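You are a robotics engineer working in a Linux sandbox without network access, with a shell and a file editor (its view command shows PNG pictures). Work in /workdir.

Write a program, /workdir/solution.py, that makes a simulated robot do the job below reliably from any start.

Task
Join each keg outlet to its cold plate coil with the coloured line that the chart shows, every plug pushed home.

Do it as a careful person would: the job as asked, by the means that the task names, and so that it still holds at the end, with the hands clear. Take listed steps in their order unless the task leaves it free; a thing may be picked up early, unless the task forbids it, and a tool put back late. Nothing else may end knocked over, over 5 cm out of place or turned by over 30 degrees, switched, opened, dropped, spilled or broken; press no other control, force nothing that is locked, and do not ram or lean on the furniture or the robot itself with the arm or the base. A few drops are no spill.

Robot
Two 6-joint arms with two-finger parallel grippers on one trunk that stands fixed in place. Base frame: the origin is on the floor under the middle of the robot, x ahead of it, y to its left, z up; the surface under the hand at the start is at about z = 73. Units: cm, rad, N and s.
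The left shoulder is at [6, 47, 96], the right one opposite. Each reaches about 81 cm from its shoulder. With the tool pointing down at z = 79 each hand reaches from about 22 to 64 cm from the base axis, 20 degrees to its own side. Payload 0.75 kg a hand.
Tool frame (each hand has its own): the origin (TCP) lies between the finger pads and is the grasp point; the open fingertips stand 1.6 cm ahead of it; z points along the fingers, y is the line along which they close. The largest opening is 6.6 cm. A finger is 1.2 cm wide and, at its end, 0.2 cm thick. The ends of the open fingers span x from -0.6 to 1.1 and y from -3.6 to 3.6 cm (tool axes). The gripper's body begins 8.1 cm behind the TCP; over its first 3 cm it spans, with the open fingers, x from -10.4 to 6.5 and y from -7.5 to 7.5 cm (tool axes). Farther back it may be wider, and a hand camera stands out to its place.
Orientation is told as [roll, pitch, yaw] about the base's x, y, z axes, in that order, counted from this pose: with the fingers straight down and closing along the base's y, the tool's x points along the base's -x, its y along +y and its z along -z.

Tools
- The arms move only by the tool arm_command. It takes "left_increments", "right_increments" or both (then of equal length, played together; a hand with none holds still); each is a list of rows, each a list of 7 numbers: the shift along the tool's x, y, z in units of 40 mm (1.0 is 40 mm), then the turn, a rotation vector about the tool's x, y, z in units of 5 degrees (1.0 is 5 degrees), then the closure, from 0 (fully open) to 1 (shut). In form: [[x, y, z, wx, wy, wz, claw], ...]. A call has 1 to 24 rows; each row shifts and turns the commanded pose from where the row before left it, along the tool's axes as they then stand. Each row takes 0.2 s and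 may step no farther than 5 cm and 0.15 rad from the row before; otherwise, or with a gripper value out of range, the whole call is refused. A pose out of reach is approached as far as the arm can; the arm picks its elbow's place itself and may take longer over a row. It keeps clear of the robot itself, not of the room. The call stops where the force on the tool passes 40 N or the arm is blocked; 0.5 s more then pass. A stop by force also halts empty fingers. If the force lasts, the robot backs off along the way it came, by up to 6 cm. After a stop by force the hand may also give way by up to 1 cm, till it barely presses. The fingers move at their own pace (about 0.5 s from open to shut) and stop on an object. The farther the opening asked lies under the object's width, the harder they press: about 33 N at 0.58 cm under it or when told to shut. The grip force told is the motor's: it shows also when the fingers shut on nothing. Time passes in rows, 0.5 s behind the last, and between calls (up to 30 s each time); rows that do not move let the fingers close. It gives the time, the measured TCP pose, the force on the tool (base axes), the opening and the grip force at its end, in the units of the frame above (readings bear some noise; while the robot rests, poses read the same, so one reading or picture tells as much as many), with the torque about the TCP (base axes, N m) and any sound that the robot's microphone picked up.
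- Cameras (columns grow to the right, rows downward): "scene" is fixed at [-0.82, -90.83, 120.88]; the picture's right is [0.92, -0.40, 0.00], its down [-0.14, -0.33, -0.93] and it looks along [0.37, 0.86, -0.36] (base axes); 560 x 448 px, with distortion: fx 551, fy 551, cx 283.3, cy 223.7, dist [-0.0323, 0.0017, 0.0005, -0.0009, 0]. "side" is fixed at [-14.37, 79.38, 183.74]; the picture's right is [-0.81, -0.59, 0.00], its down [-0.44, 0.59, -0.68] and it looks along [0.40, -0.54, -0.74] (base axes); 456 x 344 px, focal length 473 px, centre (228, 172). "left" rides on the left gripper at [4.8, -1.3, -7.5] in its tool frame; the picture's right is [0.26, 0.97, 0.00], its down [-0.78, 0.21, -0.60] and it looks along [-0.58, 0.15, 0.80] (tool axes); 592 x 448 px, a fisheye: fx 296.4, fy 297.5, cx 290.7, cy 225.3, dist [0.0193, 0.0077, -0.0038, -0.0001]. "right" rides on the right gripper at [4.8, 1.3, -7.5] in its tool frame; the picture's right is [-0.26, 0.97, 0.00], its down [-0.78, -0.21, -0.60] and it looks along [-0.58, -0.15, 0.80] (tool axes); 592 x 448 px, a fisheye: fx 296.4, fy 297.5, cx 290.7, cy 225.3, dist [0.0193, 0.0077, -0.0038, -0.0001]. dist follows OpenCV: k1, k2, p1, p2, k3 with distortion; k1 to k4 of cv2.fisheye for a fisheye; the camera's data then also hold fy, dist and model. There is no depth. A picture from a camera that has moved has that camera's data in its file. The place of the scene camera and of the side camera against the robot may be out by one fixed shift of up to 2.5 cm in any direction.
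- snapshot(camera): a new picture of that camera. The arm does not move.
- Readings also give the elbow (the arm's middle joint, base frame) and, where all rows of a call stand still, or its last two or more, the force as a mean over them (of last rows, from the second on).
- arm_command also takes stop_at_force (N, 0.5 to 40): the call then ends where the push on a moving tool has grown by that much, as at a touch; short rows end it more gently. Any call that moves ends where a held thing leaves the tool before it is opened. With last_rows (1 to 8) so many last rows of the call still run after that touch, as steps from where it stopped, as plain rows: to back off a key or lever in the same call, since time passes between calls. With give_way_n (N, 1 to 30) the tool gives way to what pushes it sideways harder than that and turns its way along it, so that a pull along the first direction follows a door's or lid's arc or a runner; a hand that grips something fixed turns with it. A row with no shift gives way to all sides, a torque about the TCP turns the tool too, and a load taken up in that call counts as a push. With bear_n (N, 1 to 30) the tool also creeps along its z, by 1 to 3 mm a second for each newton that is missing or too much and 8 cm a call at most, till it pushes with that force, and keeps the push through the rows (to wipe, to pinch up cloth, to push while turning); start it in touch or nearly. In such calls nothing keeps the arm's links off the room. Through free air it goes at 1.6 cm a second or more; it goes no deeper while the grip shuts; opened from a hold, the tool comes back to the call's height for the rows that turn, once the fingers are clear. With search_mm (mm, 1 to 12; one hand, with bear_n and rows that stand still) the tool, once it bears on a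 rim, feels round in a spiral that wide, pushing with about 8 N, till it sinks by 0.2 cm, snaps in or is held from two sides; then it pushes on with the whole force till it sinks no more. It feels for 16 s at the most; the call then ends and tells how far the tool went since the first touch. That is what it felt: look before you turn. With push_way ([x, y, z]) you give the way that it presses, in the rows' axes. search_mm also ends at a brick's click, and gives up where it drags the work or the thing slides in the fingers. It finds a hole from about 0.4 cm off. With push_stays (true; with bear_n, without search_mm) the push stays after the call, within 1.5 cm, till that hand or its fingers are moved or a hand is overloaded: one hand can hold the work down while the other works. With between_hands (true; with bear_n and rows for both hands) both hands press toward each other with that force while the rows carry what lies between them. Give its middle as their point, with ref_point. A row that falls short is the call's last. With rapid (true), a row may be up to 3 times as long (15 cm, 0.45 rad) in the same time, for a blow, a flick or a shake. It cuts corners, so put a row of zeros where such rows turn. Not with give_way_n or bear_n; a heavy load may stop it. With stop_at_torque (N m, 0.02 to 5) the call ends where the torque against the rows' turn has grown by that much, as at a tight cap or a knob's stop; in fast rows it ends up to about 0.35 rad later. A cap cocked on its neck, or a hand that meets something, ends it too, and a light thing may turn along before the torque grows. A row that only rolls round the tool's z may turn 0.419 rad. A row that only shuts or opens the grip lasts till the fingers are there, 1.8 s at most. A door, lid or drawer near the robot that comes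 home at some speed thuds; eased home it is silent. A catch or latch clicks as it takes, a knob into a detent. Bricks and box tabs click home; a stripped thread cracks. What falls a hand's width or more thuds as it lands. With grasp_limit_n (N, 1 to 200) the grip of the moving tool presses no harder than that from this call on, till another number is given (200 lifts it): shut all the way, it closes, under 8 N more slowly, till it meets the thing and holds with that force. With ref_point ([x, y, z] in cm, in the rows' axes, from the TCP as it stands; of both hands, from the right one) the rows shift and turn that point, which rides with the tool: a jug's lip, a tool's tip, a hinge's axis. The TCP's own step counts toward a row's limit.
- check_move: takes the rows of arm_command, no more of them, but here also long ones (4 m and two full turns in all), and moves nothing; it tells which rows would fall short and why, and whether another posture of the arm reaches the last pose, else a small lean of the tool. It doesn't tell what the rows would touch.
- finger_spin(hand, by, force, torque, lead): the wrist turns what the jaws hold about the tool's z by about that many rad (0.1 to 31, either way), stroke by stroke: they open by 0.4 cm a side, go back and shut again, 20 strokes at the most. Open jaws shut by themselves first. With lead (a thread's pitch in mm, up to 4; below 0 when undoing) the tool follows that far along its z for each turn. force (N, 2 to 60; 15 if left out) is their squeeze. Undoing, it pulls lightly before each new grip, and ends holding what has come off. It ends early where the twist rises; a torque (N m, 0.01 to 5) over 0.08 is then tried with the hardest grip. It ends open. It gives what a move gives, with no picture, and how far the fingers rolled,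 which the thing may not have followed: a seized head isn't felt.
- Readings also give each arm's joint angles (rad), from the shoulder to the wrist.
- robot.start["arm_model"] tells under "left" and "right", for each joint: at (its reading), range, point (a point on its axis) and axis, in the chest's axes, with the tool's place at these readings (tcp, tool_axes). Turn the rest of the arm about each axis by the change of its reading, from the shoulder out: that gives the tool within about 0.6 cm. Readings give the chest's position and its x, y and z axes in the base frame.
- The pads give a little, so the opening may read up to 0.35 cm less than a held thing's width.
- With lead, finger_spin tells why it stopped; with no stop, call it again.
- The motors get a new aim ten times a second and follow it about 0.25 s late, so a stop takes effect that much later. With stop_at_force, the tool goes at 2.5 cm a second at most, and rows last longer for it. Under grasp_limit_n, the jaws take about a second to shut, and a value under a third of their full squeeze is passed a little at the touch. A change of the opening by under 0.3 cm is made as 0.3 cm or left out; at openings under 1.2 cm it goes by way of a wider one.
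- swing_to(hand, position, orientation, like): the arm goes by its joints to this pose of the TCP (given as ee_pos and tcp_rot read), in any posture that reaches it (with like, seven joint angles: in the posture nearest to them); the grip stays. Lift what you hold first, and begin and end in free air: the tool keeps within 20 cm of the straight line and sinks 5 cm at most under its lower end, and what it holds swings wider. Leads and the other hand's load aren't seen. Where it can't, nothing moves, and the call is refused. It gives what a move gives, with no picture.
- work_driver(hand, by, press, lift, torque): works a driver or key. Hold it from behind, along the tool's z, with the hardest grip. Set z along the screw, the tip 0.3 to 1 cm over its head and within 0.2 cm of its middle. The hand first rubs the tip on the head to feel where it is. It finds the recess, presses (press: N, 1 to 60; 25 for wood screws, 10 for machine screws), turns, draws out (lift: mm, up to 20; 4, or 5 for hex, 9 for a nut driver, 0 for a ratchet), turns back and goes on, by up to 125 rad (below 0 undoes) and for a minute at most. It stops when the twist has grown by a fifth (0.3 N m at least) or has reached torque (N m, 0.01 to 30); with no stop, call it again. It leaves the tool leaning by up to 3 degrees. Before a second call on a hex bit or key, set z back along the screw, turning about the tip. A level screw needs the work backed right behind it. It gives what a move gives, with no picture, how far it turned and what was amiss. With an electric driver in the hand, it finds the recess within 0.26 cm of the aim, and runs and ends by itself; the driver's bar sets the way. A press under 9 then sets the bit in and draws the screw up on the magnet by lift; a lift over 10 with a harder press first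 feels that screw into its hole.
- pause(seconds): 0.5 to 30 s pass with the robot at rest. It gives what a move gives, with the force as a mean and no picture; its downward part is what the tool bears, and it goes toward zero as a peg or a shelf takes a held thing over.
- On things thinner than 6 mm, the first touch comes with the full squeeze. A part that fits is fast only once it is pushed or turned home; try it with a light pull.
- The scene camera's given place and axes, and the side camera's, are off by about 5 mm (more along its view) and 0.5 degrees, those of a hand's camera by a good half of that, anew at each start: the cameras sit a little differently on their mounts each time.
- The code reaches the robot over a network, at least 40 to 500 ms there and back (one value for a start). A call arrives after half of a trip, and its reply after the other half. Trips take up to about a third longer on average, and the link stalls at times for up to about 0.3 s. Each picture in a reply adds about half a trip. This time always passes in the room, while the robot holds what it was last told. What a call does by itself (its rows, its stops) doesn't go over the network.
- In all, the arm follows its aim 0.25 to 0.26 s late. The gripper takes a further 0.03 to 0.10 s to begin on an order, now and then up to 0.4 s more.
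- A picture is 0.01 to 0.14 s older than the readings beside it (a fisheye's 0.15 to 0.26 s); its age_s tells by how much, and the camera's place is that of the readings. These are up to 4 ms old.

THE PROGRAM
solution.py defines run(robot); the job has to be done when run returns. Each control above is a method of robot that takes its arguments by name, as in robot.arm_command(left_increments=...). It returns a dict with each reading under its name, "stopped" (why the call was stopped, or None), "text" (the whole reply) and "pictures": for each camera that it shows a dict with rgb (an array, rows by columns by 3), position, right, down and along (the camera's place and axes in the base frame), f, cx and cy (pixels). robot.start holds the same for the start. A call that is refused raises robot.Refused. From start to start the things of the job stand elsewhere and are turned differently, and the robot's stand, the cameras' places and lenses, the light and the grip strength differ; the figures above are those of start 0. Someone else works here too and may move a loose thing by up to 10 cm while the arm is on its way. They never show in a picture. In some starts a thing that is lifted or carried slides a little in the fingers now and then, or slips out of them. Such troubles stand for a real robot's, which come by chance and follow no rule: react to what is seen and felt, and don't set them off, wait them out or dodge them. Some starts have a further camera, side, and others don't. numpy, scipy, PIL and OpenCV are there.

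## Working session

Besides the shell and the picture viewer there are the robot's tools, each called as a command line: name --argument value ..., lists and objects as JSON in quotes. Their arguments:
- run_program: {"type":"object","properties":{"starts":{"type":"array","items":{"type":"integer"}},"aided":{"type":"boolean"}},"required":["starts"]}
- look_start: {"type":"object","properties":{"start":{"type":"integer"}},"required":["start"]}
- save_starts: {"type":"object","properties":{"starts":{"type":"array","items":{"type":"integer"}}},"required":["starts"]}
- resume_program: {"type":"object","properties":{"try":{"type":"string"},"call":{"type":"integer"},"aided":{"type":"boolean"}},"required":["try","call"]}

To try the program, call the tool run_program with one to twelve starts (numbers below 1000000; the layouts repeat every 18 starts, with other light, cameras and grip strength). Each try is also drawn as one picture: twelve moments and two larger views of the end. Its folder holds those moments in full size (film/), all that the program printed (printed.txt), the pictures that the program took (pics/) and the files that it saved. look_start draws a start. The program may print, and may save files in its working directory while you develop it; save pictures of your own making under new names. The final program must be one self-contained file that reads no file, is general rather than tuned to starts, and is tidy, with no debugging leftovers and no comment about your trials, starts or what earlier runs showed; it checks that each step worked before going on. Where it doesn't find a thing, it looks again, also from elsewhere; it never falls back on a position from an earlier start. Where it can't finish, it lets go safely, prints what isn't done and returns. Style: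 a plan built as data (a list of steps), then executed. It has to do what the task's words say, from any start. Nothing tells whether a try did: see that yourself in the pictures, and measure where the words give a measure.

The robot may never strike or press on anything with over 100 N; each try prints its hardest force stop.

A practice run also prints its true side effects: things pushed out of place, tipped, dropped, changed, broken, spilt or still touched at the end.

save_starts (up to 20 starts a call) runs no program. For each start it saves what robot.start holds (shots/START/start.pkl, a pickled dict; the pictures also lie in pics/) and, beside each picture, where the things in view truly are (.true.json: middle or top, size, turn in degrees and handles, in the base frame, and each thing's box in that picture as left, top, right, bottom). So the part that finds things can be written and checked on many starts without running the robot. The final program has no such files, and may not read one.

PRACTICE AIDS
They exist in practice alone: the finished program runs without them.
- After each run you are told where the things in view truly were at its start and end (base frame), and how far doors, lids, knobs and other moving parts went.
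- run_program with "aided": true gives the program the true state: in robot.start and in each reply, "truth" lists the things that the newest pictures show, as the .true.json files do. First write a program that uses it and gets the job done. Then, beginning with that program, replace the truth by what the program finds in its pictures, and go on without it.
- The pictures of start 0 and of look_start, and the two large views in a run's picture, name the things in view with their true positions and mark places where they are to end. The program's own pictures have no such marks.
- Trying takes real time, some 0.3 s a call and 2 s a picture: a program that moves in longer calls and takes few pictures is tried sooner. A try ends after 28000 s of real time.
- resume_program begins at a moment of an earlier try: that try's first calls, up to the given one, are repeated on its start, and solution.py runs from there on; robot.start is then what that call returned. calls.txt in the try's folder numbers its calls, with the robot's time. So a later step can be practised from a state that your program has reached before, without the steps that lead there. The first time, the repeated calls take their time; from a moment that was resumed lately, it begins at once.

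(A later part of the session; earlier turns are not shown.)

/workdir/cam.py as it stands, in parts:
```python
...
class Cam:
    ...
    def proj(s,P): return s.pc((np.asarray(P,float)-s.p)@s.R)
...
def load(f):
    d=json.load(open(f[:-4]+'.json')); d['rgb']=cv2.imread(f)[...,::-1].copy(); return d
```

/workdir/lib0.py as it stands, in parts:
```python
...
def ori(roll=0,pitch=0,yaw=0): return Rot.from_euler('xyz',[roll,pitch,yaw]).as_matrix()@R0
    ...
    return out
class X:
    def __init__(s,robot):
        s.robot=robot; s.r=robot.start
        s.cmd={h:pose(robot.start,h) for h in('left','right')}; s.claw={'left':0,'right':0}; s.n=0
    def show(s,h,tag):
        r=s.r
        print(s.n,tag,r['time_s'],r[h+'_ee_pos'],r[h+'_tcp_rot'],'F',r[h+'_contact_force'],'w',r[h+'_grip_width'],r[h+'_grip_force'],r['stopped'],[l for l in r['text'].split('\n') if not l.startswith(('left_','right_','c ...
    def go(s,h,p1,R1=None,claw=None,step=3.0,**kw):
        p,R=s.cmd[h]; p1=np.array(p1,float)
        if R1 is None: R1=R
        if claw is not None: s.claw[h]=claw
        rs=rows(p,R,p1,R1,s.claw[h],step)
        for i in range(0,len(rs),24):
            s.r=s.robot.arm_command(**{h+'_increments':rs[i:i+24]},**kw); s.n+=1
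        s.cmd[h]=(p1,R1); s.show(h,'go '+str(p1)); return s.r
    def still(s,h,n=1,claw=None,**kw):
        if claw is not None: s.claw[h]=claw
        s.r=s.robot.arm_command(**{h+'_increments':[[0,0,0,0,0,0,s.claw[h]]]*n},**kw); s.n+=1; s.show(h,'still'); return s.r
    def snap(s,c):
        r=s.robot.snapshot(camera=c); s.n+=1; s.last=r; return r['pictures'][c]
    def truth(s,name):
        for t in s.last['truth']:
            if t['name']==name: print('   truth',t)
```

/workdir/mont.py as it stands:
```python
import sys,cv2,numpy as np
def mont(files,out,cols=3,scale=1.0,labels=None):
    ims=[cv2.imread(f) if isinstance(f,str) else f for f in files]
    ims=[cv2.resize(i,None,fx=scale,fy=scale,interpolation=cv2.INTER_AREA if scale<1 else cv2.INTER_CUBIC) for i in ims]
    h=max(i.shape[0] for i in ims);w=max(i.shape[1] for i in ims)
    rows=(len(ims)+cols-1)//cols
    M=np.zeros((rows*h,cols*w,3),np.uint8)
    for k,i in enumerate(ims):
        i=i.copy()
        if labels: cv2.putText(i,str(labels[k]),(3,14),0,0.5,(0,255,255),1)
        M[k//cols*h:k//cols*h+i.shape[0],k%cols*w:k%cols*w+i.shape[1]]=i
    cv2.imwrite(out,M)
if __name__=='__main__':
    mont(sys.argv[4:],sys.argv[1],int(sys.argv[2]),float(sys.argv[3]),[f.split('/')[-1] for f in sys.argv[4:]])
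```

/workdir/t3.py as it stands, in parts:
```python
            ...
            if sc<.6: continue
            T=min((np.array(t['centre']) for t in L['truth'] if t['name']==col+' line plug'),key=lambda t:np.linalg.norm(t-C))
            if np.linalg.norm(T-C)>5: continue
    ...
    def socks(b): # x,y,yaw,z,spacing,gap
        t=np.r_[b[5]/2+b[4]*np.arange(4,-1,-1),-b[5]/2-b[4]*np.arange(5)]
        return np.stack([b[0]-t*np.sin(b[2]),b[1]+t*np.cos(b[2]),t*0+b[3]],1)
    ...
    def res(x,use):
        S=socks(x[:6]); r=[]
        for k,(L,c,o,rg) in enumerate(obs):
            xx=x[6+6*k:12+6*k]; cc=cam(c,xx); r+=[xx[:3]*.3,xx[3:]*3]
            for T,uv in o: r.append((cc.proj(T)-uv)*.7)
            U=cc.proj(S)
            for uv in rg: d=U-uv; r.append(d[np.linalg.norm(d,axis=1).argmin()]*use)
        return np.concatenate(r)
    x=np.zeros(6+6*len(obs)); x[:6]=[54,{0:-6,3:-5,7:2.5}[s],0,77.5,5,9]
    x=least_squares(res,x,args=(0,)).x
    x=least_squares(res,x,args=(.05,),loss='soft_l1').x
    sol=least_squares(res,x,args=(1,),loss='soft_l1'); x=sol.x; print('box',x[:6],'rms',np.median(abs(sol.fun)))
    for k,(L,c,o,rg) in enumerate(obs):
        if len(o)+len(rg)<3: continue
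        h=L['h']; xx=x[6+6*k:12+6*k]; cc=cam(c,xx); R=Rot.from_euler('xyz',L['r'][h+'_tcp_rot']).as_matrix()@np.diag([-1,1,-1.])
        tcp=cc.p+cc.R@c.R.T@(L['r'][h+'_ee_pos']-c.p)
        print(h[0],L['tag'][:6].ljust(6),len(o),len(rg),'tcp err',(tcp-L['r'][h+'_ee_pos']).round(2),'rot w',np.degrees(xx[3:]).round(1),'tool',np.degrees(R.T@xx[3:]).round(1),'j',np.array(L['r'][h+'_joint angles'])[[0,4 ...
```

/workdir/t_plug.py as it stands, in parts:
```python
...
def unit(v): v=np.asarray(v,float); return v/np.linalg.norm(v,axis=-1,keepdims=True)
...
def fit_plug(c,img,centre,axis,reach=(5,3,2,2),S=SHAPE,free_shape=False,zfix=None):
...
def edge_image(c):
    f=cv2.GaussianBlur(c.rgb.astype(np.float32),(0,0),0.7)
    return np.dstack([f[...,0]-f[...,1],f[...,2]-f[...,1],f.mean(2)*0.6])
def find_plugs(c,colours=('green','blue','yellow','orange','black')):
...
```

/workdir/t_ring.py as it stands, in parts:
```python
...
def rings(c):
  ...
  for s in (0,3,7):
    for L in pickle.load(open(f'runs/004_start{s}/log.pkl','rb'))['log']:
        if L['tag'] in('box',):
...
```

```bash
cd /workdir; python3 - <<'E'
s=open('t3.py').read()
s=s.replace("S=socks(x[:6]); r=[]","S=socks(x[:6]); r=[(x[:6]-b0)*[.01,.01,1,.01,.01,.01]]")
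s=s.replace("x[:6]=[54,{0:-6,3:-5,7:2.5}[s],0,77.5,5,9]","b0=x[:6]=np.array([{0:54.5,3:53,7:54}[s],{0:-4.5,3:-6.5,7:3.5}[s],0,77.5,5,9])")
s=s.replace("    x=least_squares(res,x,args=(.05,),loss='soft_l1').x\n","""    x0=x.copy(); best=None
    for dy in np.arange(-3,3.1,1):
      for dx in(-1,0,1):
        y=x0.copy(); y[1]+=dy; y[0]+=dx; e=np.minimum(abs(res(y,1)),8).sum()
        if best is None or e<best[0]: best=(e,y)
    x=least_squares(res,best[1],args=(.1,),loss='cauchy').x
""").replace("args=(1,),loss='soft_l1'","args=(1,),loss='cauchy'")
open('t3.py','w').write(s)
E
python3 t3.py
```

```text
box [53.51  -4.987  0.001 77.468  5.003  9.032] rms 0.07835526325886048
l over   6 7 tcp err [-0.78 -0.19 -0.22] rot w [-2.8  0.6 -0.6] tool [ 2.9  0.6 -0.1] j [ 0.9 -0.2  0.9]
l over90 4 1 tcp err [-0.98 -1.37 -0.09] rot w [-0.7 -0.8 -0.1] tool [0.8 0.7 0.1] j [0.6 0.  2.2]
l box    1 7 tcp err [-0.67  0.5  -0.53] rot w [-1.9  1.6  0.2] tool [ 1.1  1.7 -1.5] j [ 1.  -1.   1.7]
l box0   3 4 tcp err [-0.4   0.01  0.01] rot w [-3.  -0.1  0. ] tool [ 3.  -0.1 -0. ] j [ 0.8 -0.   0.7]
l hover  3 1 tcp err [-0.71  0.01 -0.1 ] rot w [-2.3 -0.   1.3] tool [ 0.   2.3 -1.3] j [0.6 0.  2.2]
r over   4 7 tcp err [-0.56 -0.35 -0.49] rot w [-0.8  2.2  3.5] tool [-0.1  2.3 -3.6] j [ 0.9 -0.2  0.9]
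r over90 4 2 tcp err [0.52 0.06 0.21] rot w [-0.1  2.   5.1] tool [ 2.1 -0.1 -5. ] j [0.6 0.  2.2]
r box    1 8 tcp err [ 0.22 -0.87 -0.05] rot w [-2.9  1.6 -0.2] tool [ 2.2  1.6 -1.9] j [ 1.  -1.   1.7]
r box0   5 3 tcp err [-0.54 -0.12  0.26] rot w [-0.   0.5  4.1] tool [ 0.   0.5 -4.1] j [0.7 0.  0.7]
r hover  3 0 tcp err [ 0.36 -0.15  0.14] rot w [-0.   1.2  3.4] tool [ 1.2 -0.  -3.4] j [0.9 0.  2.4]
r hover  3 0 tcp err [0.06 1.04 0.33] rot w [-0.8  2.1  3.4] tool [ 2.2 -0.8 -3.4] j [0.4 0.  1.9]
r hover  3 0 tcp err [0.16 0.79 0.15] rot w [-0.7  2.   3.5] tool [ 2.  -0.6 -3.4] j [0.3 0.  1.8]
box [53.51  -4.99   0.001 77.441  5.014  8.955] rms 0.07494211432493159
l over   4 3 tcp err [ 0.43  1.21 -0.58] rot w [ 3.3  2.4 -1. ] tool [-3.   2.4  1.8] j [ 0.9 -0.2  0.9]
l over90 5 0 tcp err [-0.04  0.59 -0.35] rot w [ 3.   3.4 -2.2] tool [-3.4 -3.   2.2] j [0.6 0.  2.2]
l box    0 5 tcp err [ 1.03  1.76 -0.39] rot w [ 3.7 -1.4  1.4] tool [-3.5 -1.5  1.7] j [ 1.  -1.   1.7]
l box0   3 5 tcp err [ 0.3   1.28 -0.33] rot w [ 2.6  2.9 -2.1] tool [-2.6  2.9  2.2] j [ 0.7 -0.   0.7]
l hover  4 0 tcp err [-0.06  1.22 -0.25] rot w [ 2.5  3.2 -2.3] tool [-3.2 -2.5  2.3] j [0.8 0.  2.4]
l hover  4 0 tcp err [-0.06  1.2  -0.34] rot w [ 1.6  3.6 -2.3] tool [-3.6 -1.6  2.2] j [0.7 0.  2.3]
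r over   4 8 tcp err [ 0.2   0.01 -0.48] rot w [ 0.4 -1.7  0.4] tool [-0.5 -1.7 -0.3] j [ 0.9 -0.2  0.9]
r over90 5 3 tcp err [-0.58 -0.33 -0.69] rot w [-0.6 -2.   0.7] tool [-2.  -0.6 -0.7] j [ 0.6 -0.   2.2]
r box    0 9 tcp err [ 0.18  0.37 -0.01] rot w [ 0.8 -0.5  1.1] tool [-1.4 -0.5 -0.2] j [ 1.  -1.   1.7]
r box0   3 0 tcp err [ 0.11 -0.13 -0.05] rot w [ 0.7 -2.5  0.3] tool [-0.7 -2.5 -0.3] j [ 0.7 -0.   0.7]
r hover  3 0 tcp err [-0.09  0.14 -0.57] rot w [-1.3 -0.7  0.8] tool [-0.7 -1.3 -0.8] j [0.6 0.  2.1]
r hover  4 0 tcp err [-0.33 -0.34 -0.67] rot w [-0.  -1.   0.7] tool [-1.  -0.  -0.7] j [0.3 0.  1.9]
r hover  3 0 tcp err [-0.23 -0.28 -0.62] rot w [-1.  -0.   0.3] tool [-0.  -1.  -0.3] j [0.3 0.  1.9]
r hover  4 0 tcp err [-0.57 -0.33 -0.59] rot w [-0.4 -1.8  0.8] tool [-1.8 -0.4 -0.9] j [0.3 0.  1.8]
box [53.392  5.017  0.001 77.568  4.996  8.977] rms 0.06380480999953413
l over   5 5 tcp err [-0.5   0.8  -0.44] rot w [-0.3  3.5 -5. ] tool [1.6 3.5 4.8] j [ 0.9 -0.2  0.9]
l over90 5 3 tcp err [-0.37  0.36 -0.  ] rot w [-2.1  2.5 -5.3] tool [-2.5  2.1  5.3] j [ 0.6 -0.   2.2]
l box    2 9 tcp err [ 0.08  1.38 -0.33] rot w [ 2.9  2.6 -1. ] tool [-1.4  2.6  2.8] j [ 1.  -1.   1.7]
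l box0   2 3 tcp err [-0.18  0.68  0.14] rot w [-1.4  2.7 -4.7] tool [1.5 2.7 4.7] j [ 0.7 -0.   0.7]
l hover  3 0 tcp err [-0.54  0.3  -0.16] rot w [-2.1  2.  -3.8] tool [-2.   2.1  3.8] j [0.3 0.  1.9]
r over   4 8 tcp err [-0.4   0.66  0.09] rot w [-0.5 -2.7 -0.8] tool [ 0.7 -2.7  0.7] j [ 0.9 -0.2  0.9]
r over90 4 0 tcp err [0.13 0.25 0.24] rot w [-1.4 -2.6 -0.7] tool [-2.6 -1.5  0.6] j [0.6 0.  2.2]
r box    1 7 tcp err [-0.33  1.33  0.71] rot w [0.8 0.  1.4] tool [-1.6  0.1 -0.5] j [ 1.  -1.   1.7]
r hover  3 0 tcp err [ 0.08 -0.03 -0.04] rot w [-1.  -1.1 -0.2] tool [-1.1 -1.   0.2] j [0.4 0.  2. ]
```

```bash
cd /workdir; cat > t4.py <<'E'
from t_plug import *
from t_ring import rings
import copy,sys
MOUNT={'left':np.array([4.8,-1.3,-7.5]),'right':np.array([4.8,1.3,-7.5])}
def fk(m,q):
    R=np.eye(3); t=np.zeros(3); P=[];A=[]
    for j in range(7):
        if j==2: continue
        a=R@unit(m['axis'][j]); p=R@m['point'][j]+t; P.append(p);A.append(a)
        D=Rot.from_rotvec(a*(q[j]-m['at'][j])).as_matrix(); R=D@R; t=D@(t-p)+p
    return np.array(P)+[0,0,96],np.array(A),R@m['tcp']+t+[0,0,96],R@np.array(m['tool_axes']).T
for s in (0,3,7):
    D=pickle.load(open(f'runs/004_start{s}/log.pkl','rb')); obs=[]
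    for L in D['log']:
        c=Cam(L['pic']); E=edge_image(c); o=[]; h=L['h']
        for col,sc,C,a in find_plugs(c):
            if sc<.6: continue
            T=min((np.array(t['centre']) for t in L['truth'] if t['name']==col+' line plug'),key=lambda t:np.linalg.norm(t-C))
            if np.linalg.norm(T-C)>5: continue
            f=fit_plug(c,E,C,a,reach=(3,2,2),zfix=73.8)
            if f['q']>.5: o.append((T,c.proj(f['centre'])))
        rg=[c.proj(p) for p,v in rings(c)[0] if v>.78 or (v>.63 and L['tag']=='box' and p[2]<77.6 and p[2]>72 and s==3)]
        P,A,tcp,Rt=fk(D['model'][h],L['r'][h+'_joint angles'])
        R=Rot.from_euler('xyz',L['r'][h+'_tcp_rot']).as_matrix()@np.diag([-1,1,-1.]); p=np.array(L['r'][h+'_ee_pos'])
        if s==0 and len(sys.argv)>1: print(h,(tcp-p).round(2),np.degrees(Rot.from_matrix(Rt@R.T).as_rotvec()).round(2),(c.p-p-R@MOUNT[h]).round(2))
        obs.append((L,c,o,rg,P,A,p,R,tcp,Rt))
    t=np.r_[4.5+5*np.arange(4,-1,-1),-4.5-5*np.arange(5)]; S=np.stack([t*0+53.5,t+{0:-5,3:-5,7:5}[s],t*0+77.5],1)
    for mode in('given','nominal','fk'):
     for h in('left','right'):
      def cam(ob,x):
        L,c,o,rg,P,A,p,R,tcp,Rt=ob; c=copy.copy(c)
        if mode=='nominal': c.p=p+R@MOUNT[h]
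        if mode=='fk': c.p=tcp+Rt@MOUNT[h]
        c.p=c.p+R@x[6:9]; c.R=Rot.from_rotvec(R@x[9:12]).as_matrix()@c.R
        for j in range(5,-1,-1):
            Dm=Rot.from_rotvec(A[j]*x[j]).as_matrix(); c.p=Dm@(c.p-P[j])+P[j]; c.R=Dm@c.R
        c.p=c.p+x[12:15]
        return c
      def res(x,use):
        r=[x[:6]*10,x[6:9]*2,x[9:12]*100,x[12:15]*1]
        for ob in obs:
            if ob[0]['h']!=h: continue
            cc=cam(ob,x)
            for T,uv in ob[2]: r.append((cc.proj(T)-uv))
            U=cc.proj(S)
            for uv in ob[3]: d=U-uv; r.append(d[np.linalg.norm(d,axis=1).argmin()]*use)
        return np.concatenate(r)
      x=least_squares(res,np.zeros(15),args=(0,)).x
      sol=least_squares(res,x,args=(1,),loss='soft_l1'); x=sol.x
      print(s,mode,h[0],np.degrees(x[:6]).round(1),x[6:9].round(2),np.degrees(x[9:12]).round(1),x[12:].round(2),'res',np.percentile(abs(sol.fun[15:]),[50,90]).round(2))
E
python3 t4.py v
```

```text
left [ 0.01  0.03 -0.01] [-0.01  0.05  0.1 ] [ 0.1   0.15 -0.06]
left [-0.05 -0.06 -0.01] [-0.07  0.06 -0.06] [0.1  0.04 0.  ]
left [-0.05 -0.03  0.01] [ 0.01  0.05 -0.12] [ 0.16  0.14 -0.  ]
left [-0.04 -0.02 -0.04] [-0.01  0.09 -0.14] [ 0.17  0.12 -0.02]
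left [ 0.   -0.03 -0.01] [ 0.03 -0.02 -0.04] [0.1  0.08 0.01]
left [-0.01 -0.01 -0.01] [ 0.06  0.02 -0.12] [0.12 0.07 0.  ]
left [-0.01 -0.    0.01] [ 0.   -0.03  0.01] [0.07 0.04 0.01]
left [ 0.05 -0.    0.08] [-0.12 -0.1   0.09] [0.16 0.03 0.02]
left [-0.02  0.02  0.05] [ 0.03 -0.07 -0.05] [0.13 0.05 0.01]
right [ 0.02  0.01 -0.01] [-0.07 -0.06 -0.01] [-0.09  0.05 -0.05]
right [ 0.03 -0.04 -0.01] [-0.1   0.02  0.03] [-0.04  0.06 -0.04]
right [-0.05  0.   -0.04] [ 0.01  0.01 -0.03] [-0.   -0.01 -0.08]
right [ 0.    0.04 -0.01] [0.   0.01 0.08] [-0.02  0.03 -0.01]
right [-0.01 -0.03 -0.01] [ 0.02 -0.03 -0.01] [-0.07  0.03 -0.02]
right [ 0.02  0.01 -0.02] [0.03 0.   0.05] [ 0.01  0.03 -0.05]
right [-0.   -0.05  0.01] [ 0.07 -0.02 -0.11] [-0.02  0.01 -0.05]
right [ 0.01 -0.06 -0.01] [ 0.02  0.   -0.02] [ 0.01  0.01 -0.04]
0 given l [-1.   0.4 -0.5  2.4 -1.2 -1.4] [-0.25  0.48 -0.45] [ 0.5  0.1 -0. ] [-0.85 -0.06 -0.33] res [0.39 1.49]
0 given r [-0.7 -2.1  0.9  1.2  2.9 -4.9] [ 0.29 -0.07 -1.34] [-1. -0. -0.] [ 1.    0.65 -2.13] res [0.74 3.09]
0 nominal l [-1.   0.1 -0.2  2.4 -1.2 -1.4] [-0.18  0.45 -0.37] [ 0.5  0.  -0. ] [-0.68 -0.04 -0.36] res [0.35 1.5 ]
0 nominal r [-0.8 -2.   0.8  1.3  3.  -5. ] [ 0.25 -0.09 -1.4 ] [-1.1  0.  -0. ] [ 0.96  0.67 -2.19] res [0.78 3.03]
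0 fk l [-1.1  0.2 -0.3  2.3 -1.  -1.5] [-0.17  0.54 -0.44] [ 0.7  0.  -0. ] [-0.68 -0.12 -0.43] res [0.41 1.42]
0 fk r [-0.7 -2.1  0.8  1.3  3.1 -5. ] [ 0.28 -0.15 -1.34] [-1.1  0.1 -0. ] [ 1.04  0.68 -2.17] res [0.86 2.9 ]
3 given l [ 0.1  0.6 -0.7 -0.1  4.3 -2. ] [-0.28  0.52 -0.05] [0.5 0.3 0. ] [ 1.08  0.07 -0.28] res [0.45 1.43]
3 given r [ 0.   0.1 -0.6 -1.2 -0.1 -0.1] [-0.56 -0.42 -0.2 ] [-0.6  0.1  0. ] [-0.66  0.45 -1.  ] res [0.38 1.26]
3 nominal l [-0.   0.3 -0.5 -0.1  4.3 -2.1] [-0.24  0.47  0.  ] [ 0.4  0.3 -0. ] [ 1.2  -0.08 -0.38] res [0.45 1.08]
3 nominal r [ 0.  -0.1 -0.4 -1.1 -0.3 -0.1] [-0.45 -0.36 -0.05] [-0.5 -0.1  0. ] [-0.6   0.43 -0.91] res [0.35 1.06]
3 fk l [ 0.   0.3 -0.5 -0.1  4.4 -2. ] [-0.25  0.58 -0.14] [ 0.6  0.3 -0. ] [ 1.3  -0.13 -0.56] res [0.54 1.32]
3 fk r [ 0.   0.1 -0.6 -1.2 -0.2 -0.1] [-0.42 -0.39 -0.04] [-0.5 -0.1  0. ] [-0.62  0.4  -0.86] res [0.36 1.27]
7 given l [-0.6 -1.5  0.9  2.8  1.6 -5.8] [-0.14  0.34 -0.65] [0.7 0.4 0. ] [ 0.6   0.03 -1.11] res [0.83 1.98]
7 given r [ 0.7  0.6 -0.9 -2.6 -0.1  1.8] [-0.38 -0.   -1.13] [-0.4  0.8  0. ] [-0.34  0.44 -0.81] res [0.37 1.59]
7 nominal l [-0.7 -1.2  0.7  2.8  1.6 -5.8] [-0.16  0.41 -0.63] [0.7 0.5 0. ] [ 0.65 -0.08 -1.03] res [0.73 1.89]
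7 nominal r [ 0.7  0.5 -0.8 -2.6 -0.1  1.8] [-0.27  0.02 -1.02] [-0.3  0.7 -0. ] [-0.33  0.46 -0.82] res [0.38 1.13]
7 fk l [-0.7 -1.2  0.7  2.8  1.6 -5.8] [-0.14  0.41 -0.65] [0.7 0.5 0. ] [ 0.7  -0.05 -1.05] res [0.68 1.82]
7 fk r [ 0.7  0.5 -0.7 -2.6 -0.2  1.7] [-0.26 -0.02 -1.  ] [-0.3  0.6  0. ] [-0.32  0.47 -0.77] res [0.36 1.05]
```

```bash
cd /workdir; python3 - <<'E'
s=open('lib0.py').read()
s=s.replace("print(s.n,tag,","print(s.n,tag,").replace("    def show(s,h,tag):\n        r=s.r\n        print(","    def show(s,h,tag):\n        r=s.r\n        P=[t for t in r.get('truth',[]) if t['name']==s.watch]\n        P=[(t['centre'],t['tilt']) for t in P if np.linalg.norm(np.array(t['centre'])-r[h+'_ee_pos'])<6]\n        log(")
s=s.replace("r['stopped'],[l for","P,[l for").replace("s.n=0","s.n=0; s.watch='black line plug'")
s=s.replace("class X:","def log(*a):\n    with open('log.txt','a') as f: print(*a,file=f)\nclass X:")
open('lib0.py','w').write(s)
E
cat lib0.py - > solution.py <<'E'
def run(robot):
    x=X(robot); h='right'; d=np.radians
    x.go('left',[47,-6,84],ori(pitch=d(-40),yaw=-np.pi/2))
    x.go(h,[44.2,-26.2,82],ori(pitch=d(-10),yaw=d(-96)),claw=0.55)
    x.snap(h)
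    x.go(h,[44.1,-26.1,76.5])
    x.go(h,[44.1,-26.1,73.5],step=0.3,stop_at_force=5)
    x.cmd[h]=(np.array([44.1,-26.1,x.r['right_ee_pos'][2]]),x.cmd[h][1])
    x.still(h,1,claw=1)
    x.go(h,[44.2,-26.5,80])
    x.snap(h)
    x.go(h,[45,-24.3,78.3],ori(pitch=d(-10),yaw=d(-4)))
    def centre():
        x.snap(h)
        return min((np.array(t['centre']) for t in x.last['truth'] if t['name']==x.watch),key=lambda c:np.linalg.norm(c-x.r['right_ee_pos']))
    x.go(h,x.cmd[h][0]+[1.5,0,0])
    for gx in(48,49.3,50.3):
        c=centre(); x.go(h,x.cmd[h][0]+np.array([gx,-24.5,77.5])-c)
    centre(); x.snap('left')
    for k in range(14):
        x.go(h,x.cmd[h][0]+[0.4,0,0]); log('   cmd-act',x.cmd[h][0]-x.r['right_ee_pos'],x.r['right_joint angles'],x.r['right_moment'])
        if k%2: centre(); x.snap('left')
        if x.r['right_contact_force'][0]<-30: break
E
```

```text
(no output)
```

run_program --starts '[0]' --aided true

```text
start 0: the program ran to its end; ended at 27 s after 35 calls; force stops 0; side effects: black beer line b is still touched; picture: runs/005_start0/film.png
truly, at the start (base frame, cm): green beer line middle [34.9, -8.5, 73.4]; green line plug middle [40.8, 21.1, 73.8], turned -23.0 degrees; green line plug middle [34.3, -38.8, 73.8], turned 180.0 degrees; orange beer line middle [30.6, 2.2, 73.5]; orange line plug middle [34.3, 32.3, 73.8], turned 178.0 degrees; orange line plug middle [22.9, -27.1, 73.8], turned -21.0 degrees; black beer line middle [48.7, 3.4, 73.4]; black line plug middle [54.9, 33.1, 73.8], turned 173.0 degrees; black line plug middle [44.2, -26.5, 73.8], turned 174.0 degrees; yellow beer line middle [29.8, -6.3, 73.4]; yellow line plug middle [29.8, 24.0, 73.9], turned -158.0 degrees; yellow line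 plug middle [31.9, -36.5, 73.9], turned -27.0 degrees; blue beer line middle [51.0, -13.6, 73.5]; blue line plug middle [45.0, 15.5, 73.8], turned -143.0 degrees; blue line plug middle [51.2, -43.9, 73.8], turned -1.0 degrees; line chart middle [77.6, 24.3, 86.3], turned -86.0 degrees
truly, at the end (base frame, cm): green beer line middle [34.9, -8.5, 73.4]; green line plug middle [40.8, 21.1, 73.8], turned -23.0 degrees; green line plug middle [34.3, -38.8, 73.8], turned 180.0 degrees; orange beer line middle [30.6, 2.2, 73.5]; orange line plug middle [34.3, 32.3, 73.8], turned 178.0 degrees; orange line plug middle [22.9, -27.1, 73.8], turned -21.0 degrees; black beer line middle [45.4, -1.5, 73.6]; black line plug middle [54.1, 26.8, 73.8], turned -21.0 degrees; black line plug middle [51.3, -24.4, 76.7], turned -142.0 degrees; yellow beer line middle [29.8, -6.3, 73.4]; yellow line plug middle [29.8, 24.0, 73.9], turned -158.0 degrees; yellow line plug middle [31.9, -36.5, 73.9], turned -27.0 degrees; blue beer line middle [49.9, -13.7, 73.5]; blue line plug middle [44.3, 15.8, 73.9], turned -128.0 degrees; blue line plug middle [51.1, -44.0, 73.8], turned -1.0 degrees; line fittings carton middle [81.0, -51.0, 77.5], turned -94.0 degrees
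```

```bash
cd /workdir; cut -c1-190 runs/005_start0/log.txt; ls runs/005_start0/pics | grep png | tr '\n' ' '; python3 -c "
from mont import *
import glob
F=sorted(f for f in glob.glob('runs/005_start0/pics/*.png') if '/000' not in f)
L=[f for f in F if 'left' in f]; R=[f for f in F if 'right' in f][-len(L):]
g=lambda i:(255*(i/255.)**.7).astype(np.uint8)
mont([g(cv2.imread(f))[40:300,130:430] for f in L]+[g(cv2.imread(f))[100:360,130:430] for f in R],'v/a.png',len(L),1.3)
"
```

```text
1 go [47. -6. 84.] 3.6 [46.87, -5.93, 84.15] [0.004, -0.694, -1.573] F [-3.2, 3.0, 0.0] w 6.61 0.1 [] []
2 go [ 44.2 -26.2  82. ] 7.3 [43.75, -26.03, 82.15] [-0.011, -0.17, -1.672] F [-2.2, -1.5, 0.7] w 3.0 0.1 [] []
4 go [ 44.1 -26.1  76.5] 8.3 [44.25, -25.74, 76.93] [-0.002, -0.162, -1.677] F [-0.1, 0.5, 1.2] w 3.0 0.0 [([44.2, -26.5, 73.8], 90)] []
5 go [ 44.1 -26.1  73.5] 10.7 [44.13, -25.81, 74.75] [-0.005, -0.167, -1.677] F [-0.3, 0.3, 1.9] w 3.02 0.1 [([44.2, -26.5, 73.8], 90)] ["stopped in row 9 (right hand): the force on the tool
6 still 11.7 [44.13, -25.79, 74.75] [-0.005, -0.166, -1.677] F [0.5, 0.5, 0.0] w 1.46 32.9 [([44.1, -26.5, 73.8], 90)] []
7 go [ 44.2 -26.5  80. ] 12.7 [44.0, -26.03, 79.23] [-0.012, -0.171, -1.672] F [2.4, 1.4, -1.4] w 1.46 33.5 [([43.9, -26.7, 78.3], 90)] []
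9 go [ 45.  -24.3  78.3] 16.1 [44.74, -24.07, 77.68] [-0.003, -0.157, -0.073] F [3.8, 1.2, -1.4] w 1.46 32.8 [([45.0, -24.6, 76.6], 87)] []
10 go [ 46.5 -24.3  78.3] 16.9 [46.23, -24.15, 78.51] [0.009, -0.171, -0.075] F [-2.4, 0.0, -0.5] w 1.46 32.9 [([46.5, -24.7, 77.4], 88)] []
12 go [ 47.9 -24.1  78.4] 17.8 [47.58, -23.86, 78.59] [0.009, -0.171, -0.073] F [-2.1, -1.5, 0.3] w 1.46 33.0 [([47.9, -24.4, 77.5], 88)] []
14 go [ 49.3 -24.2  78.4] 18.6 [49.04, -24.02, 78.66] [0.007, -0.17, -0.075] F [-2.0, -0.7, 0.8] w 1.46 32.7 [([49.3, -24.5, 77.6], 88)] []
16 go [ 50.2 -24.2  78.3] 19.5 [49.95, -23.99, 78.48] [0.007, -0.17, -0.073] F [-2.2, -1.7, 0.1] w 1.46 32.4 [([50.2, -24.5, 77.4], 88)] []
19 go [ 50.6 -24.2  78.3] 20.5 [50.33, -24.01, 78.51] [0.007, -0.17, -0.073] F [-1.8, -0.8, 0.5] w 1.46 33.1 [([50.6, -24.5, 77.5], 88)] []
   cmd-act [ 0.27 -0.19 -0.21] [0.513, 0.654, 0.0, 1.557, -0.122, 0.789, 0.665] [0.05, -0.03, 0.01]
20 go [ 51.  -24.2  78.3] 21.2 [50.65, -23.88, 78.56] [0.007, -0.17, -0.073] F [-3.3, -1.9, 0.3] w 1.46 32.7 [([50.9, -24.4, 77.5], 88)] []
   cmd-act [ 0.35 -0.32 -0.26] [0.511, 0.663, 0.0, 1.539, -0.12, 0.798, 0.661] [-0.01, -0.05, 0.01]
23 go [ 51.4 -24.2  78.3] 22.2 [50.68, -23.89, 78.52] [0.003, -0.16, -0.077] F [-8.8, -3.7, 5.6] w 1.46 33.1 [([50.9, -24.4, 77.5], 88)] []
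   cmd-act [ 0.72 -0.31 -0.22] [0.511, 0.668, 0.0, 1.529, -0.119, 0.812, 0.661] [-0.04, -0.15, -0.11]
24 go [ 51.8 -24.2  78.3] 23.0 [50.72, -23.88, 78.24] [-0.002, -0.148, -0.08] F [-13.0, -5.1, 3.8] w 1.46 32.9 [([50.9, -24.3, 77.3], 93)] []
   cmd-act [ 1.08 -0.32  0.06] [0.51, 0.682, 0.0, 1.513, -0.113, 0.827, 0.661] [-0.04, -0.09, -0.06]
27 go [ 52.2 -24.2  78.3] 23.9 [51.06, -23.92, 78.08] [-0.005, -0.143, -0.08] F [-14.0, -6.2, 5.0] w 1.46 32.9 [([51.2, -24.4, 77.1], 98)] []
   cmd-act [ 1.14 -0.28  0.22] [0.506, 0.696, 0.0, 1.491, -0.112, 0.841, 0.654] [0.02, -0.05, -0.12]
28 go [ 52.6 -24.2  78.3] 24.7 [51.14, -23.96, 77.87] [-0.011, -0.133, -0.082] F [-18.2, -6.8, 4.3] w 1.43 33.3 [([51.3, -24.4, 77.0], 102)] []
   cmd-act [ 1.46 -0.24  0.43] [0.504, 0.709, 0.0, 1.477, -0.108, 0.855, 0.653] [-0.05, -0.05, -0.13]
31 go [ 53.  -24.2  78.3] 25.7 [51.21, -23.97, 77.69] [-0.014, -0.124, -0.082] F [-19.6, -7.3, 4.4] w 1.43 33.2 [([51.3, -24.4, 76.8], 106)] []
   cmd-act [ 1.79 -0.23  0.61] [0.503, 0.717, 0.0, 1.463, -0.105, 0.867, 0.648] [0.0, -0.04, -0.18]
32 go [ 53.4 -24.2  78.3] 26.4 [51.3, -23.99, 77.55] [-0.018, -0.115, -0.082] F [-22.4, -8.9, 4.0] w 1.43 33.6 [([51.3, -24.4, 76.7], 109)] []
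   cmd-act [ 2.1  -0.21  0.75] [0.501, 0.728, 0.0, 1.449, -0.101, 0.881, 0.644] [-0.02, 0.02, -0.17]
35 go [ 53.8 -24.2  78.3] 27.4 [51.35, -24.04, 77.52] [-0.026, -0.105, -0.063] F [-34.7, -15.2, 11.9] w 1.43 33.2 [([51.3, -24.4, 76.7], 109)] []
   cmd-act [ 2.45 -0.16  0.78] [0.499, 0.737, 0.0, 1.433, -0.098, 0.901, 0.62] [0.72, -0.9, 0.09]
000_left.png 000_right.png 000_scene.png 000_side.png 004_right.png 010_right.png 013_right.png 016_right.png 018_right.png 020_right.png 021_left.png 024_right.png 025_left.png 029_right.png 030_left.png 033_right.png 034_left.png 037_right.png 038_left.png 
```

View /workdir/v/a.png

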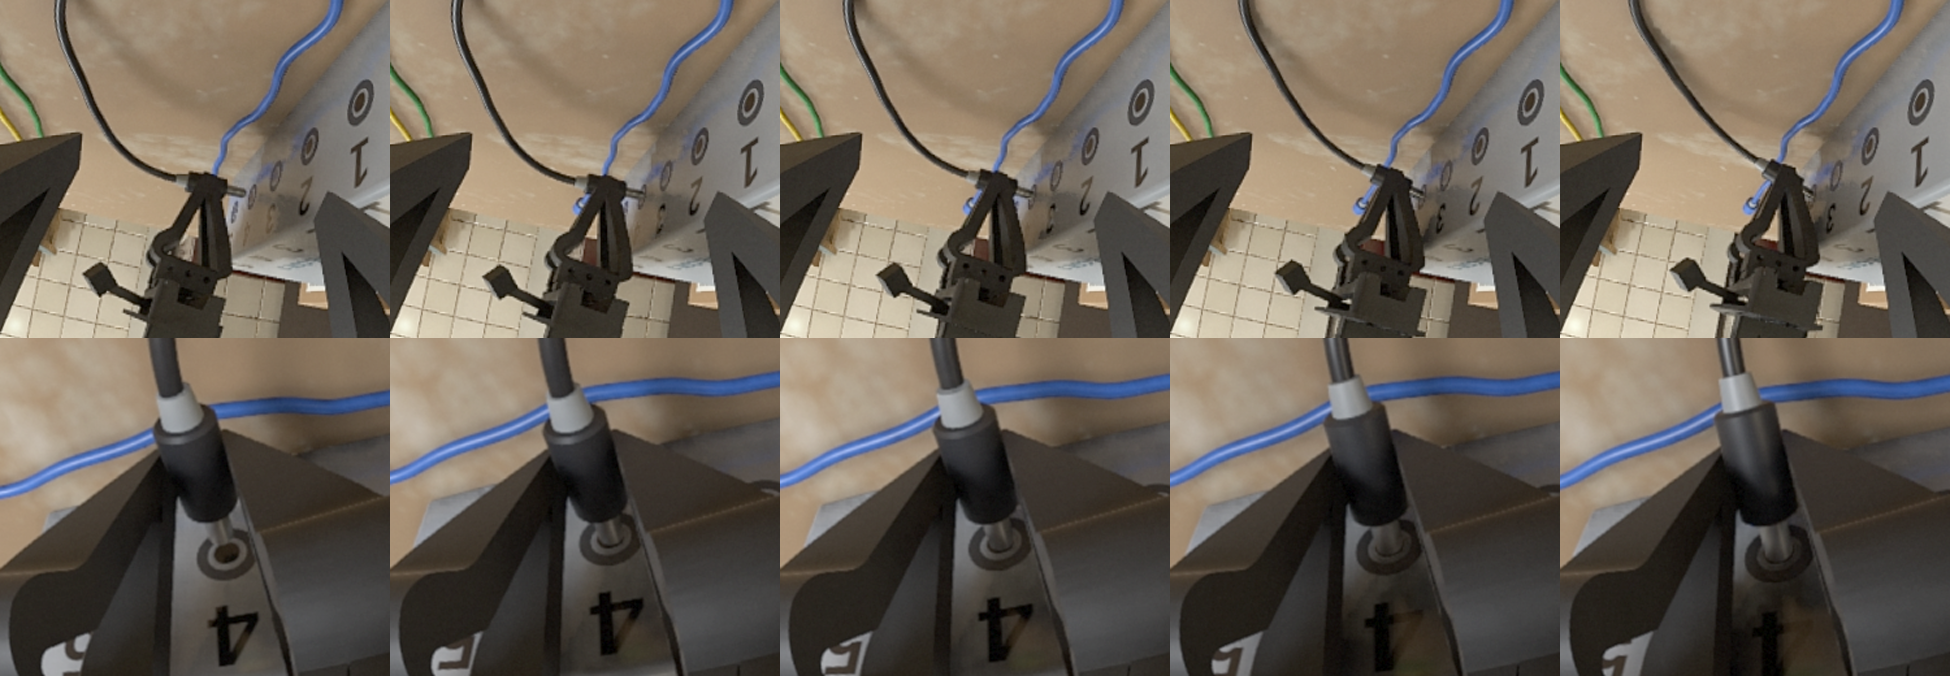

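```bash
cd /workdir; cat > t5.py <<'E'
from t_plug import *
import re
from lib0 import ori
exec(open('t4.py').read().split('for s in (0,3,7)')[0])
m=pickle.load(open('shots/0/start.pkl','rb'))['arm_model']['right']
Ls=open('runs/005_start0/log.txt').read().split('\n')
num=lambda s:[np.array([float(v) for v in re.split('[ ,]+',g.strip())]) for g in re.findall(r'\[([-0-9., ]+)\]',s)]
Rc=ori(pitch=np.radians(-10),yaw=np.radians(-4))
for a,b in zip(Ls,Ls[1:]):
    if 'cmd-act' in b:
        _,p,rpy,F=num(a)[:4]; dp,q,M=num(b)
        P,A,tcp,Rt=fk(m,q); J=np.vstack([np.cross(A,tcp-P).T/100,A.T])
        dx=np.r_[dp/100,Rot.from_matrix(Rc@ori(*rpy).T).as_rotvec()]
        print('dq',np.linalg.solve(J,dx).round(4),'tau',(-J.T@np.r_[F,M]).round(2))
E
python3 t5.py
```

```text
dq [-0.003  0.008 -0.007 -0.011 -0.001  0.002] tau [-0.07 -0.04 -0.55 -0.06 -0.32  0.  ]
dq [-0.006  0.009 -0.007 -0.01  -0.003 -0.002] tau [ 0.08 -0.47 -1.3   0.   -0.71  0.01]
dq [-0.009  0.012 -0.013 -0.013 -0.01  -0.007] tau [-0.27  1.27 -1.91 -0.15 -1.62 -0.1 ]
dq [-0.012  0.009 -0.017 -0.016 -0.017 -0.012] tau [-0.66 -0.49 -4.08 -0.33 -2.57 -0.05]
dq [-0.012  0.005 -0.015 -0.016 -0.02  -0.012] tau [-0.31 -0.15 -4.27 -0.34 -2.85 -0.12]
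dq [-0.014  0.003 -0.019 -0.017 -0.026 -0.016] tau [-0.99 -1.31 -5.97 -0.57 -3.68 -0.12]
dq [-0.016  0.003 -0.026 -0.02  -0.029 -0.017] tau [-1.04 -1.52 -6.45 -0.68 -3.97 -0.18]
dq [-0.018  0.003 -0.031 -0.022 -0.033 -0.018] tau [-0.96 -2.42 -7.81 -0.7  -4.69 -0.17]
dq [-0.02   0.006 -0.037 -0.021 -0.041 -0.002] tau [-1.16  0.17 -9.63 -0.8  -6.16 -0.01]
```

```bash
cd /workdir; cat lib0.py - > solution.py <<'E'
def run(robot):
    x=X(robot); d=np.radians; D=[]
    rng=np.random.default_rng(0)
    for h,s in(('right',-1),('left',1)):
        p0=np.array([44,s*52.,80]); R=ori(pitch=d(-10))
        x.go(h,p0+[0,0,10],R,claw=1); x.go(h,p0)
        x.go(h,p0-[0,0,7],step=0.5,stop_at_force=6)
        p1=x.cmd[h][0].copy(); p1[2]=x.r[h+'_ee_pos'][2]-1.5
        x.cmd[h]=(np.array([*p1[:2],x.r[h+'_ee_pos'][2]-.3]),R)
        for k in range(24):
            x.go(h,p1+rng.uniform(-1,1,3)*[.8,.8,.6],Rot.from_rotvec(rng.uniform(-1,1,3)*.03).as_matrix()@R)
            r=x.still(h,4); D.append((h,x.cmd[h],{k:v for k,v in r.items() if k not in('pictures','truth')}))
        x.go(h,p0+[0,0,10])
    pickle.dump((D,robot.start['arm_model']),open('D.pkl','wb'))
E
```

```text
(no output)
```

run_program --starts '[0,4]'

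```text
start 0: the program ran to its end; ended at 124 s after 104 calls; force stops 2, the hardest at 60 N; side effects: none; picture: runs/006_start0/film.png
truly, at the start (base frame, cm): green beer line middle [34.9, -8.5, 73.4]; green line plug middle [40.8, 21.1, 73.8], turned -23.0 degrees; green line plug middle [34.3, -38.8, 73.8], turned 180.0 degrees; orange beer line middle [30.6, 2.2, 73.5]; orange line plug middle [34.3, 32.3, 73.8], turned 178.0 degrees; orange line plug middle [22.9, -27.1, 73.8], turned -21.0 degrees; black beer line middle [48.7, 3.4, 73.4]; black line plug middle [54.9, 33.1, 73.8], turned 173.0 degrees; black line plug middle [44.2, -26.5, 73.8], turned 174.0 degrees; yellow beer line middle [29.8, -6.3, 73.4]; yellow line plug middle [29.8, 24.0, 73.9], turned -158.0 degrees; yellow line plug middle [31.9, -36.5, 73.9], turned -27.0 degrees; blue beer line middle [51.0, -13.6, 73.5]; blue line plug middle [45.0, 15.5, 73.8], turned -143.0 degrees; blue line plug middle [51.2, -43.9, 73.8], turned -1.0 degrees; line chart middle [77.6, 24.3, 86.3], turned -86.0 degrees
truly, at the end (base frame, cm): green beer line middle [34.9, -8.5, 73.4]; green line plug middle [40.8, 21.1, 73.8], turned -23.0 degrees; green line plug middle [34.3, -38.8, 73.8], turned 180.0 degrees; orange beer line middle [30.6, 2.2, 73.5]; orange line plug middle [34.3, 32.3, 73.8], turned 178.0 degrees; orange line plug middle [22.9, -27.1, 73.8], turned -21.0 degrees; black beer line middle [48.7, 3.4, 73.4]; black line plug middle [54.9, 33.1, 73.8], turned 173.0 degrees; black line plug middle [44.2, -26.5, 73.8], turned 174.0 degrees; yellow beer line middle [29.8, -6.3, 73.4]; yellow line plug middle [29.8, 24.0, 73.9], turned -158.0 degrees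; yellow line plug middle [31.9, -36.5, 73.9], turned -27.0 degrees; blue beer line middle [51.0, -13.6, 73.5]; blue line plug middle [45.0, 15.5, 73.8], turned -143.0 degrees; blue line plug middle [51.2, -43.9, 73.8], turned -1.0 degrees; line fittings carton middle [81.0, -51.0, 77.5], turned -94.0 degrees

start 4: the program ran to its end; ended at 159 s after 104 calls; force stops 2, the hardest at 47 N; side effects: none; picture: runs/006_start4/film.png
truly, at the start (base frame, cm): green beer line middle [34.9, -7.6, 73.4]; green line plug middle [35.2, 22.8, 73.8], turned -120.0 degrees; green line plug middle [35.2, -38.0, 73.8], turned 180.0 degrees; orange beer line middle [32.4, 2.0, 73.6]; orange line plug middle [38.0, 31.9, 73.9], turned -31.0 degrees; orange line plug middle [26.6, -27.9, 73.8], turned 170.0 degrees; black beer line middle [47.5, -1.6, 73.4]; black line plug middle [48.8, 28.8, 73.8], turned -3.0 degrees; black line plug middle [46.1, -32.0, 73.8], turned 177.0 degrees; yellow beer line middle [28.9, 0.0, 73.4]; yellow line plug middle [28.3, 30.3, 73.8], turned 155.0 degrees; yellow line plug middle [31.0, -30.4, 73.8], turned 1.0 degrees; blue beer line middle [41.1, -4.0, 73.4]; blue line plug middle [40.4, 26.4, 73.8], turned -178.0 degrees; blue line plug middle [41.8, -34.4, 73.8], turned -179.0 degrees
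truly, at the end (base frame, cm): green beer line middle [34.9, -7.6, 73.4]; green line plug middle [35.2, 22.8, 73.8], turned -120.0 degrees; green line plug middle [35.2, -38.0, 73.8], turned 180.0 degrees; orange beer line middle [32.4, 2.0, 73.6]; orange line plug middle [38.0, 31.9, 73.9], turned -31.0 degrees; orange line plug middle [26.6, -27.9, 73.8], turned 170.0 degrees; black beer line middle [47.5, -1.6, 73.4]; black line plug middle [48.8, 28.8, 73.8], turned -3.0 degrees; black line plug middle [46.1, -32.0, 73.8], turned 177.0 degrees; yellow beer line middle [28.9, 0.0, 73.4]; yellow line plug middle [28.3, 30.3, 73.8], turned 155.0 degrees; yellow line plug middle [31.0, -30.4, 73.8], turned 1.0 degrees; blue beer line middle [41.1, -4.0, 73.4]; blue line plug middle [40.4, 26.4, 73.8], turned -178.0 degrees; blue line plug middle [41.8, -34.4, 73.8], turned -179.0 degrees; line fittings carton middle [81.0, -51.0, 77.5], turned -94.0 degrees
```

```bash
cd /workdir; cat > t6.py <<'E'
from t_plug import *
from lib0 import ori
exec(open('t4.py').read().split('for s in (0,3,7)')[0])
for s in(0,4):
  D,M=pickle.load(open(f'runs/006_start{s}/D.pkl','rb'))
  for h in('right','left'):
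    X=[];Y=[]
    for hh,(pc,Rc),r in D:
        if hh!=h: continue
        P,A,tcp,Rt=fk(M[h],r[h+'_joint angles']); J=np.vstack([np.cross(A,tcp-P).T/100,A.T])
        dx=np.r_[(pc-r[h+'_ee_pos'])/100,Rot.from_matrix(Rc@ori(*r[h+'_tcp_rot']).T).as_rotvec()]
        X.append(np.linalg.solve(J,dx)); Y.append(-J.T@np.r_[r[h+'_mean force'],r[h+'_moment']])
    X=np.array(X);Y=np.array(Y); dX=np.diff(X,axis=0); dY=np.diff(Y,axis=0)
    K=[least_squares(lambda k:k*dX[:,j]-dY[:,j],[50.],loss='cauchy',f_scale=.1).x[0] for j in range(6)]
    print(s,h,np.round(K),'res',np.median(abs(dX*K-dY),0).round(2),'spread',np.median(abs(dY),0).round(2),'bias',np.median(Y-X*K,0).round(2))
E
python3 t6.py; grep -n stopped runs/006_start0/log.txt | cut -c1-420; sed -n 4,16p runs/006_start0/log.txt | cut -c1-150
```

```text
0 right [ 22.  16.  79.  -1. -48.  -1.] res [0.11 0.26 0.2  0.03 0.29 0.03] spread [0.14 0.34 0.71 0.04 0.47 0.04] bias [ 0.16 -1.03  1.2  -0.04 -1.62  0.03]
0 left [ 21.  18. 100.  -1. -36.  -0.] res [0.11 0.18 0.28 0.03 0.31 0.03] spread [0.1  0.39 1.03 0.04 0.38 0.03] bias [ 0.35 -1.05  0.15 -0.03 -1.72  0.01]
4 right [20.  9. 78.  1.  9. -1.] res [0.08 0.25 0.26 0.02 0.48 0.03] spread [0.11 0.33 1.05 0.02 0.46 0.04] bias [ 0.16 -0.84  2.05  0.03  0.39  0.01]
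4 left [ 14.  11.  82.   1. -36.  -1.] res [0.05 0.18 0.22 0.03 0.34 0.03] spread [0.07 0.29 1.12 0.04 0.37 0.03] bias [ 0.17 -0.77  0.08  0.08 -2.59  0.04]
3:3 go [ 44. -52.  73.] 8.4 [44.15, -51.63, 74.83] [0.023, -0.181, -0.005] F [-0.8, 1.1, 6.7] w 0.0 25.6 [] ["stopped in row 13 (right hand): the force on the tool changed by as much as was asked; the commanded pose now lies on the row's line, as far along as the tool got"]
4:4 go [ 44.219 -52.368  72.779] 9.4 [44.28, -51.45, 74.83] [0.003, -0.169, 0.009] F [-1.1, 1.6, 3.4] w 0.0 0.1 [] ['stops so far: 1, the hardest at 50 N', 'stopped in row 1 (right hand): the force on the tool passed its limit at 50 N (the readings are from after the stop); the commanded pose is now the measured one']
55:55 go [44. 52. 73.] 69.9 [44.09, 51.55, 74.67] [-0.016, -0.176, 0.0] F [1.4, -0.6, 2.3] w 0.0 25.6 [] ['stops so far: 1, the hardest at 50 N', "stopped in row 14 (left hand): the force on the tool changed by as much as was asked; the commanded pose now lies on the row's line, as far along as the tool got"]
56:56 go [43.85  52.656 72.622] 70.9 [44.06, 51.59, 74.67] [0.0, -0.188, 0.012] F [-1.1, -0.4, 0.2] w 0.0 0.0 [] ['stops so far: 2, the hardest at 60 N', 'stopped in row 1 (left hand): the force on the tool passed its limit at 60 N (the readings are from after the stop); the commanded pose is now the measured one']
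4 go [ 44.219 -52.368  72.779] 9.4 [44.28, -51.45, 74.83] [0.003, -0.169, 0.009] F [-1.1, 1.6, 3.4] w 0.0 0.1 [] ['stops so far: 1, the hardest at 50 
5 still 10.8 [44.28, -51.45, 74.83] [0.004, -0.171, 0.009] F [-0.2, 1.6, 3.1] w 0.0 0.1 [] ['stops so far: 1, the hardest at 50 N']
6 go [ 44.171 -51.633  73.382] 11.6 [44.21, -50.89, 74.86] [0.056, -0.168, -0.047] F [1.6, 0.3, -1.6] w 0.0 0.0 [] ['stops so far: 1, the hardest at 5
7 still 12.9 [44.09, -50.82, 74.86] [0.059, -0.162, -0.054] F [0.1, -0.1, -1.9] w 0.0 0.2 [] ['stops so far: 1, the hardest at 50 N']
8 go [ 44.572 -52.746  73.606] 13.7 [44.11, -51.67, 74.96] [0.016, -0.155, -0.017] F [-0.3, 0.2, -0.7] w 0.0 0.1 [] ['stops so far: 1, the hardest at 
9 still 15.1 [44.24, -51.71, 75.03] [0.014, -0.157, -0.015] F [-0.1, 0.1, -1.7] w 0.0 0.0 [] ['stops so far: 1, the hardest at 50 N']
10 go [ 43.68  -52.124  72.764] 15.9 [44.1, -51.69, 74.85] [0.009, -0.183, -0.014] F [0.9, -1.5, 5.0] w 0.0 0.2 [] ['stops so far: 1, the hardest at 5
11 still 17.2 [44.09, -51.68, 74.86] [0.009, -0.185, -0.012] F [1.8, -1.7, 3.3] w 0.0 0.2 [] ['stops so far: 1, the hardest at 50 N']
12 go [ 44.185 -52.186  73.927] 18.0 [43.73, -51.3, 75.19] [0.064, -0.162, -0.014] F [-0.4, 0.1, -2.4] w 0.0 0.1 [] ['stops so far: 1, the hardest at 
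13 still 19.4 [43.79, -51.29, 75.3] [0.066, -0.162, -0.017] F [-0.5, -0.2, -3.0] w 0.0 0.1 [] ['stops so far: 1, the hardest at 50 N']
14 go [ 44.302 -52.178  72.892] 20.1 [44.56, -51.56, 75.33] [0.051, -0.199, -0.038] F [-0.3, -0.6, 1.9] w 0.0 0.1 [] ['stops so far: 1, the hardest at
15 still 21.5 [44.56, -51.57, 75.31] [0.051, -0.199, -0.038] F [1.6, -1.2, 1.4] w 0.0 0.1 [] ['stops so far: 1, the hardest at 50 N']
16 go [ 43.977 -51.377  73.851] 22.3 [44.04, -50.57, 75.3] [0.021, -0.18, -0.031] F [1.4, -1.4, -1.7] w 0.0 0.2 [] ['stops so far: 1, the hardest at 5
```

```bash
cd /workdir; cat lib0.py - > solution.py <<'E'
def run(robot):
    x=X(robot); d=np.radians; D=[]
    rng=np.random.default_rng(0)
    for h,s in(('right',-1),('left',1)):
        p0=np.array([46,s*50.,80]); R=ori(pitch=d(-10))
        x.go(h,p0+[0,0,10],R,claw=1); x.go(h,p0)
        x.go(h,p0-[0,0,7],step=0.5,stop_at_force=6)
        p1=np.array([*p0[:2],x.r[h+'_ee_pos'][2]]); x.cmd[h]=(p1.copy(),R); p1[2]-=1.0
        for k in range(22):
            r=x.go(h,p1+rng.uniform(-1,1,3)*[.7,.7,.3],Rot.from_rotvec(rng.uniform(-1,1,3)*.015).as_matrix()@R,step=.25)
            if r['stopped']: break
            r=x.still(h,4); D.append((h,x.cmd[h],{k:v for k,v in r.items() if k not in('pictures','truth')}))
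        x.go(h,p0+[0,0,10])
    pickle.dump((D,robot.start['arm_model']),open('D.pkl','wb'))
E
```

```text
(no output)
```

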